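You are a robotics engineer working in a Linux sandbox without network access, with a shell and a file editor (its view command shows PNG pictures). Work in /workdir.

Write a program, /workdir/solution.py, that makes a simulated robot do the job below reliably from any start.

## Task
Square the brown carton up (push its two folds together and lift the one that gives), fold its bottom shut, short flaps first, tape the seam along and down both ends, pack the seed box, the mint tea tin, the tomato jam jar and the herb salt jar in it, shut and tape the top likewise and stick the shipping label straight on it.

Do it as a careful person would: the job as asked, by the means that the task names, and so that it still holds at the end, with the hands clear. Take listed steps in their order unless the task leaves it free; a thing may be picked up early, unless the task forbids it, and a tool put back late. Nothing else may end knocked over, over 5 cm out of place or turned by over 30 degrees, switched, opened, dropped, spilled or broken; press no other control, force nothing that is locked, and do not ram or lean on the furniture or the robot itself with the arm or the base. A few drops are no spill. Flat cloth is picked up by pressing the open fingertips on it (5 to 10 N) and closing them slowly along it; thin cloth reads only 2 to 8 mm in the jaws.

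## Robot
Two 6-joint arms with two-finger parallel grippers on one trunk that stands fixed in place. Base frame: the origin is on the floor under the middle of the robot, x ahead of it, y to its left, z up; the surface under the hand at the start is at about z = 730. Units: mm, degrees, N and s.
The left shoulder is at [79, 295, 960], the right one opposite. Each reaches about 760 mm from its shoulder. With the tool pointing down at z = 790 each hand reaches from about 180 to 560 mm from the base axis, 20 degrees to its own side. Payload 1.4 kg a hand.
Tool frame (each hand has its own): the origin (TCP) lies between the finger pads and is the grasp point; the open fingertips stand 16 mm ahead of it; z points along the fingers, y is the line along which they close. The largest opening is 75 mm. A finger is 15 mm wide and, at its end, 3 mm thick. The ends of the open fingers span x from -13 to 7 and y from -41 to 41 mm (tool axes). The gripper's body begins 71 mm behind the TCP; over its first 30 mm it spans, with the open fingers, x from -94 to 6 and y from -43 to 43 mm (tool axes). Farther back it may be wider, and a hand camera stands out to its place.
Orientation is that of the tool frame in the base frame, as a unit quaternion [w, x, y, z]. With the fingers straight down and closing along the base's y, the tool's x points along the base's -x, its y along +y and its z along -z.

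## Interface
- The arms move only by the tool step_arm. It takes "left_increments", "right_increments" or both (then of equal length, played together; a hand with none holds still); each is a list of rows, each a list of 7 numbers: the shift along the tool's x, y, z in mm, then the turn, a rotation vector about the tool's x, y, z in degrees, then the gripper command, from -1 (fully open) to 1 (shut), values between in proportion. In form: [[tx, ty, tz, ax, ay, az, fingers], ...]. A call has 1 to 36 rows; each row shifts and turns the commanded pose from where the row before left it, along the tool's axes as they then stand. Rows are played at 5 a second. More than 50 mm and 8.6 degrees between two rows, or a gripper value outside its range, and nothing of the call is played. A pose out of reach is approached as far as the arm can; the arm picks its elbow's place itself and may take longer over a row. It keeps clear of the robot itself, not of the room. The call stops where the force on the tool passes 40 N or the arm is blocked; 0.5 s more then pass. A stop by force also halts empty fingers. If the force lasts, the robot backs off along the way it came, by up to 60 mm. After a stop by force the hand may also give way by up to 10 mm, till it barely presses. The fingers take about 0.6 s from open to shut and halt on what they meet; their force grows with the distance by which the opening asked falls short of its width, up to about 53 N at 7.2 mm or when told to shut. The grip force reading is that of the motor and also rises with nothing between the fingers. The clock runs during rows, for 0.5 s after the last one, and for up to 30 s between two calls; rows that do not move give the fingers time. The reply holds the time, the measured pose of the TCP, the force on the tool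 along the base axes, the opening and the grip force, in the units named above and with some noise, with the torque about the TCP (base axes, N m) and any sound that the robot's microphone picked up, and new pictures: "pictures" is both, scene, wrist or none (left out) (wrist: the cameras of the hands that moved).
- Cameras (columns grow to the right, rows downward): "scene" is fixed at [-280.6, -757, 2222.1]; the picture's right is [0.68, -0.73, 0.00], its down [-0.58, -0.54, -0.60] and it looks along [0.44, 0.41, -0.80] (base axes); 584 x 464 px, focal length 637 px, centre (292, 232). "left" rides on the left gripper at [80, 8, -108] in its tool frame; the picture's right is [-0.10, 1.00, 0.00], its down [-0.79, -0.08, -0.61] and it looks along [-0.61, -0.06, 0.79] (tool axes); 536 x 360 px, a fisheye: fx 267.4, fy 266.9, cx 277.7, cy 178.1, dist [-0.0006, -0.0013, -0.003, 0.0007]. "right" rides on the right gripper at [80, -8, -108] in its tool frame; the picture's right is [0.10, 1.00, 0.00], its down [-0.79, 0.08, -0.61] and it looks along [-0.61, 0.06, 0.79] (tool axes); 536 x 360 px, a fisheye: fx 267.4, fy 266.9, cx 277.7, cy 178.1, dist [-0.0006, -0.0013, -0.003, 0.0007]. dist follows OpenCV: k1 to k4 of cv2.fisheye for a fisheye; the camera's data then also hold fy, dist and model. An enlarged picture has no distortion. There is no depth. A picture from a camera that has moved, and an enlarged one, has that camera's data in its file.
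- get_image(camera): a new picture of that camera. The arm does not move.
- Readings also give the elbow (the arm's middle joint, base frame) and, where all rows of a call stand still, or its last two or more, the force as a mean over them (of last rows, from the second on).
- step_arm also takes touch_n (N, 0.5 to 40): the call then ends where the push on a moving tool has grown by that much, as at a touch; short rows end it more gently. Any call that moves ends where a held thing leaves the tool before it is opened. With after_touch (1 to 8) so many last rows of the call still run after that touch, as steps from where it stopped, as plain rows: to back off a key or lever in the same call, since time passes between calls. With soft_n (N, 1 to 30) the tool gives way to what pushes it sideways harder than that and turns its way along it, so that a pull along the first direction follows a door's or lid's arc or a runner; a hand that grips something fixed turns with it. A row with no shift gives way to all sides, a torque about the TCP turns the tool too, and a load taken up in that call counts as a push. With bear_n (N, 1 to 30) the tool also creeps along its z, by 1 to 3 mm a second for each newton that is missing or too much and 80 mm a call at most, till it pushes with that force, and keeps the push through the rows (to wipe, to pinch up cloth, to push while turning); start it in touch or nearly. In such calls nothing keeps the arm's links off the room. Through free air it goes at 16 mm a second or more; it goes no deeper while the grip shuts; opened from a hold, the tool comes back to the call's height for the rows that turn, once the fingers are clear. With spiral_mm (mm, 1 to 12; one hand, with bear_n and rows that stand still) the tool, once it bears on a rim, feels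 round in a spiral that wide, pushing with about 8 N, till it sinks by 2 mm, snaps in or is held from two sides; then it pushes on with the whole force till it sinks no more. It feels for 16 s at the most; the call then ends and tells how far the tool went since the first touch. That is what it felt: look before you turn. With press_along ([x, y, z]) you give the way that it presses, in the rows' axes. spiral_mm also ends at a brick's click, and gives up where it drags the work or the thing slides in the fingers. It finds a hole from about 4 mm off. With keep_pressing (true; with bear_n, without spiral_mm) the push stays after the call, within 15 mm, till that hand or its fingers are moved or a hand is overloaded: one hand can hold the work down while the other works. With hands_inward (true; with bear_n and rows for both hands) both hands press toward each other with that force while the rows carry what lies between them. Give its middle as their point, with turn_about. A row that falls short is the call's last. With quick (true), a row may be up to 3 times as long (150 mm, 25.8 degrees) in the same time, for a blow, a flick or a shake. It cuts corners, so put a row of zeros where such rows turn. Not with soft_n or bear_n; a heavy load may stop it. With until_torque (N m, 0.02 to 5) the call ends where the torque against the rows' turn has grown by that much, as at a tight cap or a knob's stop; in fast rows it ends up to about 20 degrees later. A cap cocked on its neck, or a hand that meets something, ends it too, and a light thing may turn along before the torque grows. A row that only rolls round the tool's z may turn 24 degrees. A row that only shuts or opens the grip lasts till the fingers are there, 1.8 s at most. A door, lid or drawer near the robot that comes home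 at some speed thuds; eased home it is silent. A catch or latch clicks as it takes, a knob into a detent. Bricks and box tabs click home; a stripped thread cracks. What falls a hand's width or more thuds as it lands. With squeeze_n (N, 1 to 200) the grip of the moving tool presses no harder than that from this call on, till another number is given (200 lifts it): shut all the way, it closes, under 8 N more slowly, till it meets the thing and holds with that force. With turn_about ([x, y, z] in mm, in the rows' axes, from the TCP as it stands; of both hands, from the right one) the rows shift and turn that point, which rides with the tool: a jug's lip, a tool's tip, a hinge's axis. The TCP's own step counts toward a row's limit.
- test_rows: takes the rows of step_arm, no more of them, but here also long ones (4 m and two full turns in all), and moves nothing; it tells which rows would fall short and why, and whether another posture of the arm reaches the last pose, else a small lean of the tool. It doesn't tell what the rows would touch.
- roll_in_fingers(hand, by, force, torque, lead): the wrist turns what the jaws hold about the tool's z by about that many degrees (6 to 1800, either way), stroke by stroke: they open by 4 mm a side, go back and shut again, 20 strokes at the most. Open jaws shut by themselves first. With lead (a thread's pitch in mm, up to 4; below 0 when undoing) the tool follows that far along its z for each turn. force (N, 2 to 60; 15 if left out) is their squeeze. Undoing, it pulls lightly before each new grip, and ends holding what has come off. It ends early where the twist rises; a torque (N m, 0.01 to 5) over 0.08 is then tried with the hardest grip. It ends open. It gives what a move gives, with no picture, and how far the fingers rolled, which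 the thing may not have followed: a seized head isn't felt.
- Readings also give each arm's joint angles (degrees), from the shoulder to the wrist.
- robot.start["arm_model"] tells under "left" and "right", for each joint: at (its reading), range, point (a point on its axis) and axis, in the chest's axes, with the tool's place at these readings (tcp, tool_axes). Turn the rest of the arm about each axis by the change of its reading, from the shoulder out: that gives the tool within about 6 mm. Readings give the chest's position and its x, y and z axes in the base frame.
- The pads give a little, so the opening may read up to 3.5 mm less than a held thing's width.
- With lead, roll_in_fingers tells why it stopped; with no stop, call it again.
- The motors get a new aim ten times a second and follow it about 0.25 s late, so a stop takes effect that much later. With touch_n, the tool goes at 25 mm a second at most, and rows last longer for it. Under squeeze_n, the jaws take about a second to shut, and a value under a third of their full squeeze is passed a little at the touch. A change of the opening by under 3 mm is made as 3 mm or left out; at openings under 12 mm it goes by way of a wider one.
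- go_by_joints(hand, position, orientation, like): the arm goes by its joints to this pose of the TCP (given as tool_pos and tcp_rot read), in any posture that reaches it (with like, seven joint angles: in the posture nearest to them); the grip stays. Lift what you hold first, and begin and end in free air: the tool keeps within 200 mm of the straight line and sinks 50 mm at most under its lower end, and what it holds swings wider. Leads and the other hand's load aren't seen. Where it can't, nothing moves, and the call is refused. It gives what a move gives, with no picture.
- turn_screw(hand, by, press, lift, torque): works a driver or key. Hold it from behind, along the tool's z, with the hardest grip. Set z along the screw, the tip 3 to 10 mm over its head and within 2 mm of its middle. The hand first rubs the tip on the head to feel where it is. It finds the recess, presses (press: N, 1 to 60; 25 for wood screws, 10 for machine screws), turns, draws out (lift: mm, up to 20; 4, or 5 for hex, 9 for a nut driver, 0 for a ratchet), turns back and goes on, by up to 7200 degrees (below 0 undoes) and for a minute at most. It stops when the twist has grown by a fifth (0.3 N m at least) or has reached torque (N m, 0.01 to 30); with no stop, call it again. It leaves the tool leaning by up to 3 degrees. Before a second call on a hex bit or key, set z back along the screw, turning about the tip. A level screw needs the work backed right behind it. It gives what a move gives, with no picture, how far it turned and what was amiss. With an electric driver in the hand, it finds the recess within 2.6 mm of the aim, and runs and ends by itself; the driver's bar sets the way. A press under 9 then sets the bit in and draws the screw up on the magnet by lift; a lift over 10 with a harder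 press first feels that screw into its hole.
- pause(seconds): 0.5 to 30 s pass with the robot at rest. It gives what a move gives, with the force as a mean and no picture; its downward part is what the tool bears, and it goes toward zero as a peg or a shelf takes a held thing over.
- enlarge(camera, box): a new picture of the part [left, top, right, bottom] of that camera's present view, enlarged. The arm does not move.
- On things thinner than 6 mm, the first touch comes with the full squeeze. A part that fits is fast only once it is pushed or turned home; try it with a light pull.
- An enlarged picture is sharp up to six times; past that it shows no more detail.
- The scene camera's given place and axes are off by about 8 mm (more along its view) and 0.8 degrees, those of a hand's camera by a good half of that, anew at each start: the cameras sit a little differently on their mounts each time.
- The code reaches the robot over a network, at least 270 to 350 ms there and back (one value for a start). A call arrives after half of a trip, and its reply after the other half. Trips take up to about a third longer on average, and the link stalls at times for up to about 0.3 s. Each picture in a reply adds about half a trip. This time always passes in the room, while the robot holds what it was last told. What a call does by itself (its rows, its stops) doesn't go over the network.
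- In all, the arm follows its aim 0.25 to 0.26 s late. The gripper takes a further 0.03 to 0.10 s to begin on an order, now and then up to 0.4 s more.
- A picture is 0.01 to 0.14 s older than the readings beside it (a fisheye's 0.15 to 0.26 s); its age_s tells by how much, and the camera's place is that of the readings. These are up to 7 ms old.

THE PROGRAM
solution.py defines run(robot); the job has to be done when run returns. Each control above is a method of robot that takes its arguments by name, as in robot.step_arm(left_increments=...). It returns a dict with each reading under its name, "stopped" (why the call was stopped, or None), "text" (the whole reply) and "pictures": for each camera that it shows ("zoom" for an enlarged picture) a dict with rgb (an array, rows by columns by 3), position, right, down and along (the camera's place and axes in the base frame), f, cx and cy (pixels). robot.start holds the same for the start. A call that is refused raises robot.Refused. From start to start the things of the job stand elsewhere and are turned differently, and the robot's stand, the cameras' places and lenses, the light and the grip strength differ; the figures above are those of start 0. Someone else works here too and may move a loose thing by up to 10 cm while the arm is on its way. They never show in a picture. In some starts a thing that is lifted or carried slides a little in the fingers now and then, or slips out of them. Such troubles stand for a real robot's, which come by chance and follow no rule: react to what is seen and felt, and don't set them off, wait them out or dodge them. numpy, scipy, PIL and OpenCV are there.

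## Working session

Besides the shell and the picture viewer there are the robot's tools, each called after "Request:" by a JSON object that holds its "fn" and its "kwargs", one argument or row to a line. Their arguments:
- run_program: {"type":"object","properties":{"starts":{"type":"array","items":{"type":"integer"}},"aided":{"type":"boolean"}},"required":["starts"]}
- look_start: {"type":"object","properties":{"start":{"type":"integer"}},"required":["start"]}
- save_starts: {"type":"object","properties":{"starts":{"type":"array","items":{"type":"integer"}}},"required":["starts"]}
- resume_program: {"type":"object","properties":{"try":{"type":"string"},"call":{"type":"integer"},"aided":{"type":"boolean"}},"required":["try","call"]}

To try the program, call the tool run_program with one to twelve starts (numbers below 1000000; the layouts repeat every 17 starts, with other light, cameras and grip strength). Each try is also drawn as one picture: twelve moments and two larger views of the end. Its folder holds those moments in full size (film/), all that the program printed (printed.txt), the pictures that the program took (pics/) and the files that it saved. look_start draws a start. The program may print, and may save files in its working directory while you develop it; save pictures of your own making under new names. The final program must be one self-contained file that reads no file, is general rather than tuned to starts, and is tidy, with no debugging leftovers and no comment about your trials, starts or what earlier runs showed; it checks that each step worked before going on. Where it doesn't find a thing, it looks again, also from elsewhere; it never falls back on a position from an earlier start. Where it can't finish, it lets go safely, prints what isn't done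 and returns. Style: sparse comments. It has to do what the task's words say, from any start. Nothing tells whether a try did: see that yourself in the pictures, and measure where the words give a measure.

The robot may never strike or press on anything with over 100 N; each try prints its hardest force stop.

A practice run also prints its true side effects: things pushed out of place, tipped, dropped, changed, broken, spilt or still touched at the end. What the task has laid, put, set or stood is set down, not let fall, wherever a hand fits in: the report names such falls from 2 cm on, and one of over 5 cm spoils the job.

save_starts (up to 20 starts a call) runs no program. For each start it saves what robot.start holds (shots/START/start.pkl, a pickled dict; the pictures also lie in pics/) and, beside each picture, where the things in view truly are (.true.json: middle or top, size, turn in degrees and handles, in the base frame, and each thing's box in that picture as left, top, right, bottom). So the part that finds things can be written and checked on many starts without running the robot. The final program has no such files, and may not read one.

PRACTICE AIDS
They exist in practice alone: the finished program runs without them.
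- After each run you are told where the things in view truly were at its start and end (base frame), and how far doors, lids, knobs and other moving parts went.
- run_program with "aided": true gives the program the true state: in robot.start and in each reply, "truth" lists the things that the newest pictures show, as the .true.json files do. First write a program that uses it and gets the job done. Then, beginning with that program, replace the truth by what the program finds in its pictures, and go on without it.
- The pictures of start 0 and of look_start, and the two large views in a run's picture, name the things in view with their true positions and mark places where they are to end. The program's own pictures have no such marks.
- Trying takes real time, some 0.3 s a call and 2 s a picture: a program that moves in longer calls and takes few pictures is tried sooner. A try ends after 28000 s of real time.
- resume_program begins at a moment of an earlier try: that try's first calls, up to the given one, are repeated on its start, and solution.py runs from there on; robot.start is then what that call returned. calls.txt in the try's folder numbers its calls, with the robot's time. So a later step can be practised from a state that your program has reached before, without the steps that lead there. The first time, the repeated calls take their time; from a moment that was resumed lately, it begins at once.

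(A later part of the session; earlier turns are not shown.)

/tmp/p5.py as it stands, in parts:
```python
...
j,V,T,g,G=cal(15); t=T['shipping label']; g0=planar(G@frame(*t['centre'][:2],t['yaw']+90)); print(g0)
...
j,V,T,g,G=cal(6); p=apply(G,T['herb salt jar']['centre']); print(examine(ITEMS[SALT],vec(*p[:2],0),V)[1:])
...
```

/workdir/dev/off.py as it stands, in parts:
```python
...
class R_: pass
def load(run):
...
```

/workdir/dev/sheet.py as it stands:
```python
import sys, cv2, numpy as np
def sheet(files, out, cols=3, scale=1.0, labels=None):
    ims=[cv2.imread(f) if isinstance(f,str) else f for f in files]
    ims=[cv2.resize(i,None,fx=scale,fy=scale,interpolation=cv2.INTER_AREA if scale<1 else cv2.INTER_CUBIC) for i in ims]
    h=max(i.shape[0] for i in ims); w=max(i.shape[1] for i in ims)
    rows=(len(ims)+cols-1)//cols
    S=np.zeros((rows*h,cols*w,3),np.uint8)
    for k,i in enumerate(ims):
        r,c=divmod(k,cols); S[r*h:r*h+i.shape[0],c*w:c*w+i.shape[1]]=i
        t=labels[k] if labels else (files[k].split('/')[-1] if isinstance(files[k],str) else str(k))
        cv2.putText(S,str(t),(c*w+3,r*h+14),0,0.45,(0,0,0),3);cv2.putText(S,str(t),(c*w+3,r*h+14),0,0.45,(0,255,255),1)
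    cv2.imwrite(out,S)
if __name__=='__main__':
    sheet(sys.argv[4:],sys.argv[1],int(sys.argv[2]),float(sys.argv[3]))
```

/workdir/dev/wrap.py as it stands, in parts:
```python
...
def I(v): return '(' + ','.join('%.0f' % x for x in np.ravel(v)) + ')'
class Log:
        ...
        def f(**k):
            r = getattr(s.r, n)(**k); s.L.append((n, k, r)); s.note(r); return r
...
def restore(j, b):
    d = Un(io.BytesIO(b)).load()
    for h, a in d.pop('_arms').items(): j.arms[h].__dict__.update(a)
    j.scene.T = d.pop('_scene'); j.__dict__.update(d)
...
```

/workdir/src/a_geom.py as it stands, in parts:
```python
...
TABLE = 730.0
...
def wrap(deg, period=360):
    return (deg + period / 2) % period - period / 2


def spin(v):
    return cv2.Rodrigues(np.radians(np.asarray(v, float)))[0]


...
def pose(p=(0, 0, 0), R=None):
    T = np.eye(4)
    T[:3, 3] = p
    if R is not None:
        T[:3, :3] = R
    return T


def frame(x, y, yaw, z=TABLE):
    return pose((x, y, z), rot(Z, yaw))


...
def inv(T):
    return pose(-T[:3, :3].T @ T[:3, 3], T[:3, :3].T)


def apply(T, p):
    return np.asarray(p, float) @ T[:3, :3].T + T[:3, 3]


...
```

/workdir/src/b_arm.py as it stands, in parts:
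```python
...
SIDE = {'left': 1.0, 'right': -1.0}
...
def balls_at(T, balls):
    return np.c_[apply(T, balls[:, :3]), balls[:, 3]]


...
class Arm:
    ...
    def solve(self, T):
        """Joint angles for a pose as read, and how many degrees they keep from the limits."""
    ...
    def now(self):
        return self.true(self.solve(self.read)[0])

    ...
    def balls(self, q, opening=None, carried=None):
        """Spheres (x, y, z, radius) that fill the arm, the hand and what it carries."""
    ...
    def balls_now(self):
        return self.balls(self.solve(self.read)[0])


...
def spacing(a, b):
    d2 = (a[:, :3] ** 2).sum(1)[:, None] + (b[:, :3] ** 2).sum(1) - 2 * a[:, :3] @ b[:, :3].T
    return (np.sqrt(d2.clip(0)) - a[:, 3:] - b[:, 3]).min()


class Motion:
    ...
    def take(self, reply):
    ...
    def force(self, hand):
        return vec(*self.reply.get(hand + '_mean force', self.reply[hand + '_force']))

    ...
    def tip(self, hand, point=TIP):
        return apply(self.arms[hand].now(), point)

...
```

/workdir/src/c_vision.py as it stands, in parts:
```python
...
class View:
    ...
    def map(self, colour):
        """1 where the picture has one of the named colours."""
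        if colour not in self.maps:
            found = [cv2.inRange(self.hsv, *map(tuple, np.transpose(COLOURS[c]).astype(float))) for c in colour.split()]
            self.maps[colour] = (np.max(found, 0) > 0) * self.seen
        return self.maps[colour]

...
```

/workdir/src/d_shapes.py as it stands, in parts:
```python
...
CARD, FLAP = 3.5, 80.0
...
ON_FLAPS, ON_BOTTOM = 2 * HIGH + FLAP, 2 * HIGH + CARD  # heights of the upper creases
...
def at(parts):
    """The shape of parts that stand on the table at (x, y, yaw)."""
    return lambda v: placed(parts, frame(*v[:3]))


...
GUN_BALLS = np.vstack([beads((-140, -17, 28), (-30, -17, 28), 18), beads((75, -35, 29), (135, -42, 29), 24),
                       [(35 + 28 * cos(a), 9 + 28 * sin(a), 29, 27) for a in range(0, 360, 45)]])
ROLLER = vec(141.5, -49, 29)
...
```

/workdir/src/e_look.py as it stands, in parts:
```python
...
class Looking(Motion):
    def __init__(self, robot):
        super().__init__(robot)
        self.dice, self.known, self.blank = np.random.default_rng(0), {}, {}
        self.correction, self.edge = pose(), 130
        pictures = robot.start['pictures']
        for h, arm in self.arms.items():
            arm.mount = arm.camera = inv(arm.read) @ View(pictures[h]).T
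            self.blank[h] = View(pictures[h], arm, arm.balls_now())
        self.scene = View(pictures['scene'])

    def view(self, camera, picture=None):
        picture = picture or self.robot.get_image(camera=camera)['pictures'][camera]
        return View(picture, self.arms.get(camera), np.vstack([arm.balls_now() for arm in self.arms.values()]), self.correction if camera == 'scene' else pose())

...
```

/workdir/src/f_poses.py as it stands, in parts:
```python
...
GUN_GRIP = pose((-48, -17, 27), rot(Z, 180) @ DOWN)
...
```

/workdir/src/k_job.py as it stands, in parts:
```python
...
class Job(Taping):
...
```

```bash
cd /workdir; cat > dev/v.py <<'E'
# v.py RUN n[:x0,y0,x1,y1] ... : the first picture at or after call n of log.pkl -> /tmp/v.png
import cv2,sys,pickle,numpy as np
ims=[]
for a in sys.argv[1:]:
    if '_start' in a: L=pickle.load(open(f'/workdir/runs/{a}/log.pkl','rb'))[1]; continue
    n,*c=a.split(':'); n=int(n); n+=(n<0)*(len(L)+1)
    while not L[n-1][2].get('pictures'): n+=1
    im=np.ascontiguousarray(np.asarray(list(L[n-1][2]['pictures'].values())[0]['rgb'],np.uint8)[...,::-1])
    if c: x0,y0,x1,y1=map(int,c[0].split(',')); im=im[y0:y1,x0:x1]
    im=cv2.resize(im,(int(im.shape[1]*300/im.shape[0]),300),interpolation=cv2.INTER_AREA if im.shape[0]>300 else cv2.INTER_CUBIC); cv2.putText(im,str(n),(4,14),0,0.5,(0,0,255)); ims.append(im)
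rows=[np.hstack(ims[i:i+3]) for i in range(0,len(ims),3)]; W=max(r.shape[1] for r in rows)
cv2.imwrite('/tmp/v.png',np.vstack([np.pad(r,((0,0),(0,W-r.shape[1]),(0,0))) for r in rows]))
E
python3 dev/v.py 062_start7 166 202 219
```

```text
(no output)
```

View /tmp/v.png

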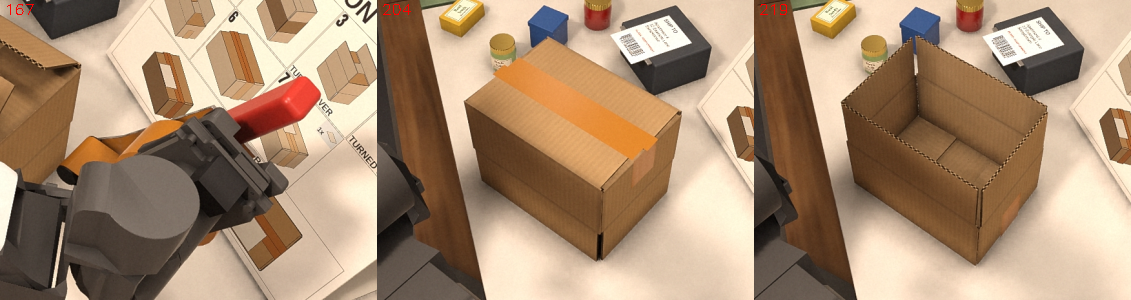

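```bash
cd /workdir; cat > dev/rep.py <<'E'
# offline access to a run: job(run, step) restores a snapshot; at(j, L, n) takes call n
__name__='x'
exec(open('/workdir/dev/off.py').read()); exec(open('/workdir/dev/wrap.py').read())
def job(run,step):
    r=R_(); r.start=pickle.load(open(f'/workdir/runs/{run}/start.pkl','rb')); j=Job(r); L=pickle.load(open(f'/workdir/runs/{run}/log.pkl','rb'))[1]
    restore(j,[s for s in pickle.load(open(f'/workdir/runs/{run}/snaps.pkl','rb')) if s[0]==step][0][3]); return j,L
def goto(j,L,n):
    for name,k,rep in L[:n]:
        if name=='step_arm':
            j.take(rep)
            for h in SIDE:
                if h+'_increments' in k: j.arms[h].opening=(1-k[h+'_increments'][-1][6])*37.5
def views_at(j,L,*ns):
    V=[]
    for n in ns:
        goto(j,L,n); (c,p),=L[n-1][2]['pictures'].items(); V.append(j.view('scene' if c=='zoom' else c,p))
    return V
E
cat > /tmp/a.py <<'E'
exec(open('/workdir/dev/rep.py').read())
for run,box,ns in (('062_start7',(381,-148,32),range(171,193)),('062_start15',(415,-166,31),range(168,182))):
    j,L=job(run,4); C=frame(*box,TABLE+ON_FLAPS+CARD); print(run)
    for n in ns:
        goto(j,L,n); G=inv(C)@j.right.now()@inv(GUN_GRIP); sl=np.degrees(np.arctan2(-G[2,0],-G[1,0]))
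        print(n,I(apply(G,ROLLER)),'sl%.0f'%sl,'ax',I(G[:3,2]*57),'f',I(C[:3,:3].T@j.force('right')),'L',I(apply(inv(C),j.tip('left'))),I(C[:3,:3].T@j.force('left')),'gap %.0f'%spacing(j.left.balls_now(),j.right.balls(j.right.solve(j.right.read)[0],22,balls_at(inv(GUN_GRIP),GUN_BALLS))))
E
python3 /tmp/a.py; cat /tmp/pl1.out | cut -c1-140 | head -3;  awk '/^==/{s=$2} /could not/{print s,$0}' /tmp/pl3.out;  grep "right" /tmp/pl3.out | awk '{print $1,$3,$4}' | sort | uniq -c | sort -k2 | awk '{printf "%s:%s%s/%s ",$1,$2,$3,$4}'
```

```text
062_start7
171 (-1,-147,-54) sl120 ax (-57,-0,0) f (0,-0,-3) L (2,67,-4) (0,-2,14) gap 202
172 (-0,-124,-56) sl121 ax (-57,-0,0) f (0,-7,-5) L (2,68,-4) (-0,-0,14) gap 180
173 (2,-120,1) sl117 ax (-57,-0,-0) f (-1,-4,-4) L (2,68,-4) (-0,1,13) gap 158
174 (-2,-112,7) sl101 ax (-57,-1,1) f (2,-2,1) L (2,68,-4) (-0,-1,12) gap 141
175 (-1,-33,6) sl84 ax (-57,1,1) f (1,-1,2) L (2,68,-4) (-0,-1,12) gap 49
176 (-1,-33,6) sl85 ax (-57,1,1) f (2,-1,3) L (2,62,47) (-0,-2,-1) gap 49
177 (-1,-33,6) sl85 ax (-57,1,1) f (1,-1,3) L (67,77,38) (-1,-0,1) gap 108
178 (-1,-33,6) sl85 ax (-57,1,1) f (1,-1,4) L (65,75,4) (-0,0,1) gap 105
179 (-1,-33,6) sl85 ax (-57,1,1) f (2,-1,2) L (68,78,-6) (-2,2,9) gap 109
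180 (11,133,-6) sl47 ax (-57,-2,-1) f (-0,-1,-1) L (68,78,-6) (-2,2,10) gap 29
181 (8,141,-9) sl47 ax (-57,-2,0) f (-2,-2,-4) L (68,78,-6) (-1,2,10) gap 27
182 (8,147,-9) sl46 ax (-57,-2,-0) f (-1,-3,-4) L (68,78,-6) (-1,2,10) gap 25
183 (8,152,-9) sl46 ax (-57,-2,0) f (-1,-3,-4) L (68,78,-6) (-2,2,10) gap 24
184 (7,158,-11) sl46 ax (-57,-2,0) f (-2,-3,-4) L (68,78,-6) (-2,2,10) gap 22
185 (7,165,-10) sl46 ax (-57,-2,0) f (-1,-3,-4) L (68,78,-6) (-2,2,10) gap 22
186 (8,172,-10) sl46 ax (-57,-2,0) f (-1,-3,-4) L (68,78,-6) (-1,2,10) gap 19
187 (6,175,-10) sl46 ax (-57,-1,0) f (-3,-4,-4) L (68,78,-6) (-1,2,10) gap 17
188 (3,177,-11) sl46 ax (-57,-0,0) f (-6,-6,-6) L (68,78,-6) (-1,0,9) gap 16
189 (-3,124,-13) sl38 ax (-57,2,1) f (1,4,-4) L (68,77,-6) (-1,0,9) gap 30
190 (-3,124,-49) sl38 ax (-57,1,1) f (-1,4,-2) L (68,77,-6) (-1,1,10) gap 29
191 (-2,123,-62) sl38 ax (-57,1,1) f (-0,4,-2) L (68,77,-6) (-1,1,10) gap 30
192 (-0,121,-58) sl52 ax (-57,1,0) f (1,6,-5) L (69,76,-6) (-1,-1,9) gap 38
062_start15
168 (-4,-185,-36) sl117 ax (-57,1,1) f (1,-2,-5) L (4,66,-5) (1,-1,16) gap 229
169 (-4,-153,-56) sl120 ax (-57,0,0) f (-1,0,-2) L (4,66,-5) (1,-1,17) gap 206
170 (-3,-131,-56) sl121 ax (-57,0,0) f (0,-6,-6) L (3,66,-5) (0,1,16) gap 185
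171 (-1,-128,-0) sl116 ax (-57,-0,-1) f (0,-6,-3) L (3,66,-5) (0,-1,15) gap 162
172 (-7,-115,8) sl102 ax (-57,-0,1) f (1,-2,1) L (3,66,-5) (1,-0,14) gap 141
173 (-6,-36,7) sl85 ax (-57,1,1) f (2,-1,2) L (3,66,-5) (0,0,15) gap 47
174 (-7,-35,7) sl85 ax (-57,1,1) f (1,-2,2) L (4,56,53) (0,4,-1) gap 47
175 (-7,-35,7) sl85 ax (-57,1,1) f (1,-1,2) L (72,72,41) (-4,5,-0) gap 112
176 (-7,-35,7) sl85 ax (-57,1,1) f (1,-1,2) L (69,74,-0) (4,-6,0) gap 111
177 (-6,-35,7) sl85 ax (-57,1,1) f (0,-1,1) L (81,79,-29) (1,-2,0) gap 126
178 (2,131,-10) sl48 ax (-57,-1,0) f (-4,-3,-3) L (82,80,-30) (2,-2,-0) gap 40
179 (-3,133,-10) sl48 ax (-57,1,0) f (-9,-8,-7) L (84,81,-30) (3,-1,-0) gap 38
180 (-7,135,-10) sl48 ax (-57,2,0) f (-10,-10,-6) L (84,81,-30) (3,-1,-0) gap 36
181 (-5,145,-9) sl49 ax (-57,2,-0) f (-9,-8,-5) L (85,81,-30) (2,-1,-0) gap 34
0 e 220 455,-15,8:8 350,-180,-8:4 380,-195,26:8 380,-195,16:8 380,-195,8:8 425,-195,-8:8 380,-180,26:8 | way: ['toma'] t23
1 e 230 410,-150,16:8 350,-180,-8:4 380,-195,26:8 380,-195,16:8 380,-195,8:8 425,-195,-8:8 380,-180,26:8 | way: ['seed', 'toma'] t21
2 e 330 485,-135,0:8 440,-150,-8:-1 500,-120,41:8 500,-120,16:8 470,-165,8:8 485,-165,0:8 500,-150,36:8 | way: ['toma'] t21
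17:herbe5.2/-10 1:minte3.9/-10 14:minte5.6/-28 2:minte6.8/-28 17:seede3.7/0 1:tomae3.4/-28 2:tomae5.5/45 12:tomae6.0/-28 2:tomae6.5/53 
```

```bash
cd /workdir; cat > /tmp/a.py <<'E'
exec(open('/workdir/dev/rep.py').read())
np.set_printoptions(precision=2)
for run in ('062_start4','062_start7','062_start15'):
    j,L=job(run,0); D={h:[] for h in SIDE}
    for n,(name,k,rep) in enumerate(L):
        if name!='step_arm': continue
        j.take(rep)
        for h,a in j.arms.items():
            rows=k.get(h+'_increments')
            if not rows: continue
            Q=[a.solve(a.cmd)[0]]
            for r in rows: a.cmd=a.cmd@pose(r[:3],spin(r[3:6])); Q.append(a.solve(a.cmd)[0])
            if 'short by' in rep['text'] or rep['stopped']: a.cmd=a.read; continue
            Q=np.array(Q); still=np.abs(rows[-1][:6]).max()<1e-3
            if still and a.read[2,3]>860 and n<56:
                d=Q[-1]-Q[max(-len(Q),-7)]; D[h].append((np.sign(d)*(abs(d)>1),a.solve(a.read)[0]-Q[-1]))
    for h in SIDE:
        S,E=map(np.array,zip(*D[h])); out=[]
        for i in range(6):
            m=S[:,i]!=0; A=np.c_[np.ones(m.sum()),-S[m,i]]; c=np.linalg.lstsq(A,E[m,i],rcond=None)[0]; out.append('%.2f%+.2f(%.2f)'%(*c,(E[m,i]-A@c).std()))
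        print(run[4:],h,len(S),*out)
E
python3 /tmp/a.py
```

```text
start4 left 12 0.06+0.12(0.06) -0.15+0.35(0.16) 0.13+0.25(0.35) -0.09+0.58(0.32) 0.02+0.46(0.20) -0.05+0.61(0.17)
start4 right 6 -0.06-0.06(0.10) 0.01+0.17(0.12) 0.06+0.07(0.16) 0.16+0.18(0.09) 0.01+0.47(0.22) -0.06+0.49(0.14)
start7 left 10 -0.03+0.04(0.08) -0.03+0.24(0.23) 0.05+0.19(0.35) 0.21+0.54(0.23) 0.22+0.65(0.05) 0.03+0.59(0.13)
start7 right 8 0.14-0.02(0.09) -0.18+0.19(0.21) 0.25+0.10(0.19) -0.16+0.44(0.32) -0.04+0.44(0.21) 0.10+0.44(0.31)
start15 left 15 0.02+0.17(0.36) 0.16+0.09(0.42) -0.21-0.04(0.39) -0.11+0.65(0.47) 0.24+0.57(0.52) 0.38+0.59(0.47)
start15 right 8 -0.00+0.10(0.15) -0.05+0.27(0.24) 0.07+0.42(0.11) 0.02+0.49(0.34) -0.12+0.76(0.13) -0.15+0.61(0.18)
```

```bash
cd /workdir; grep -A3 "^  192 " runs/062_start15/dbg.txt | cut -c1-200; ls runs/062_start15/film/; python3 - <<'E'
import cv2,glob,numpy as np
f=sorted(glob.glob('/workdir/runs/062_start15/film/*'))
cv2.imwrite('/tmp/v.png',np.hstack([cv2.imread(x)[60:420,100:520] for x in f if 'scene' in x or 1][-5:-2]))
E
```

```text
  192 t634 lay_tape:1833<tape:1841 R(574,-409,1126) f(-3,1,-5) w22 L(440,-69,985) f(-4,2,-1) w0 
!! stopped in row 31 (right hand): the arm was blocked; the commanded pose is now the measured one
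  193 t641 travel:420<return_gun:1791<with_gun:1762<tape:1842 R(643,-503,935) f(-2,-1,10) w22 
Traceback (most recent call last):
00_0s.png
01_29s.png
02_53s.png
03_86s.png
04_134s.png
05_208s.png
06_245s.png
07_312s.png
08_373s.png
09_464s.png
10_544s.png
11_649s.png
```

View /workdir/runs/062_start15/film.png

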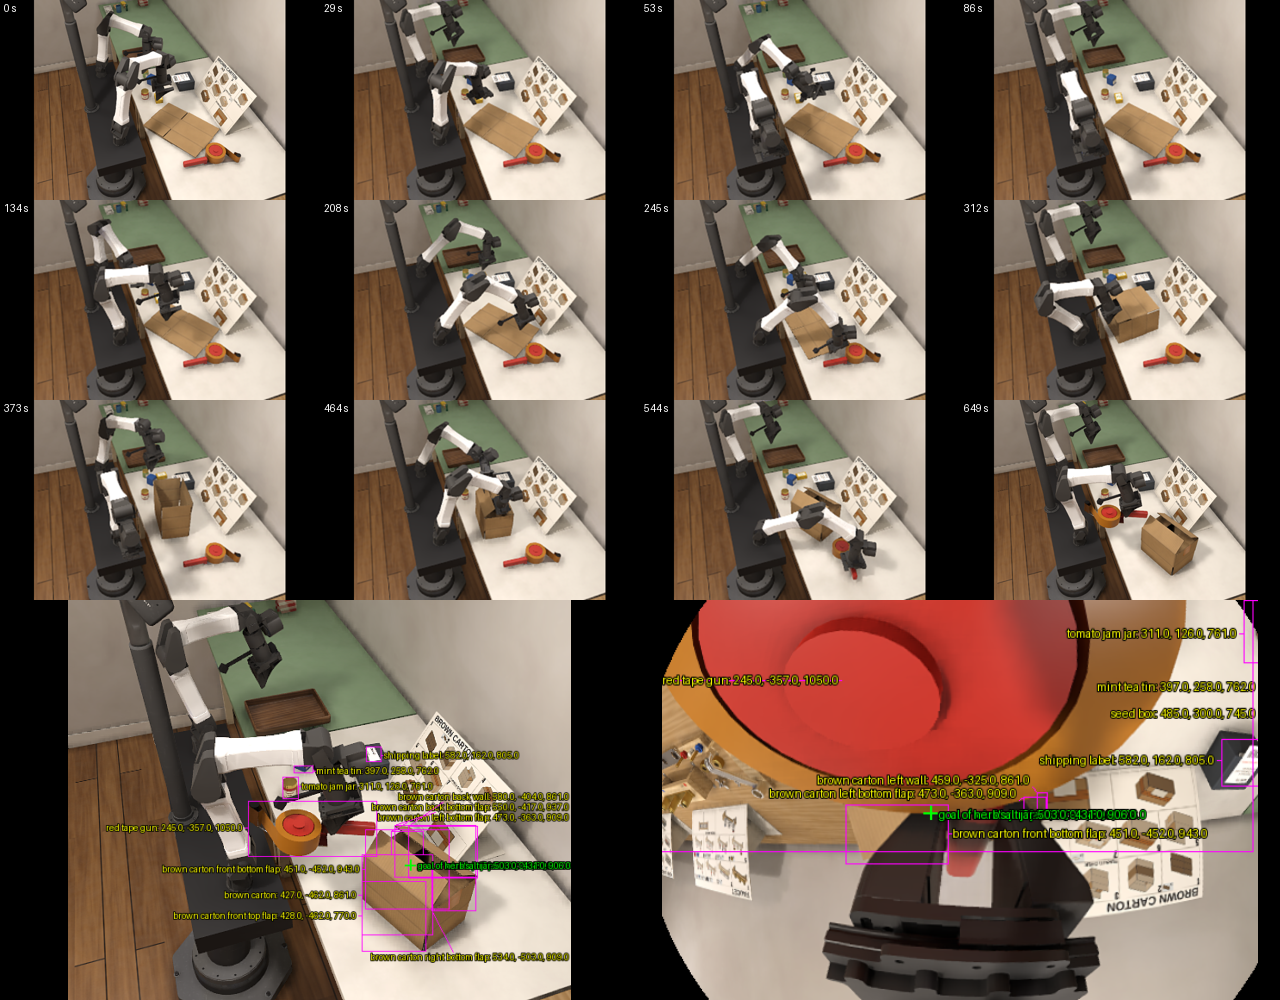

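```bash
cd /workdir; wc -l src/*.py; cat dev/build.sh; cat /tmp/sub.py; cat /tmp/t.py
```

```text
  163 src/a_geom.py
  259 src/b_arm.py
  278 src/c_vision.py
   79 src/d_shapes.py
  215 src/e_look.py
  162 src/f_poses.py
  111 src/g_plan.py
  223 src/h_items.py
  196 src/i_carton.py
  162 src/j_tape.py
   80 src/k_job.py
 1928 total
# build.sh [extra.py]: development build; 'final' builds the clean program
cd /workdir
if [ "$1" = final ]; then cat src/*.py > solution.py; else cat src/*.py dev/wrap.py $1 > solution.py; fi
python3 -m pyflakes solution.py 2>/dev/null | grep -v "redefinition\|imported but" ; python3 -c "import ast;ast.parse(open('solution.py').read())"
def sub(f,a,b):
    f=f if '/' in f else __import__('glob').glob(f'/workdir/src/{f}_*.py')[0]
    s=open(f).read(); assert s.count(a)==1,(f,a,s.count(a)); open(f,'w').write(s.replace(a,b))
def run(robot): develop(robot, stop=6, shots=('fold_short','true_up'))
```

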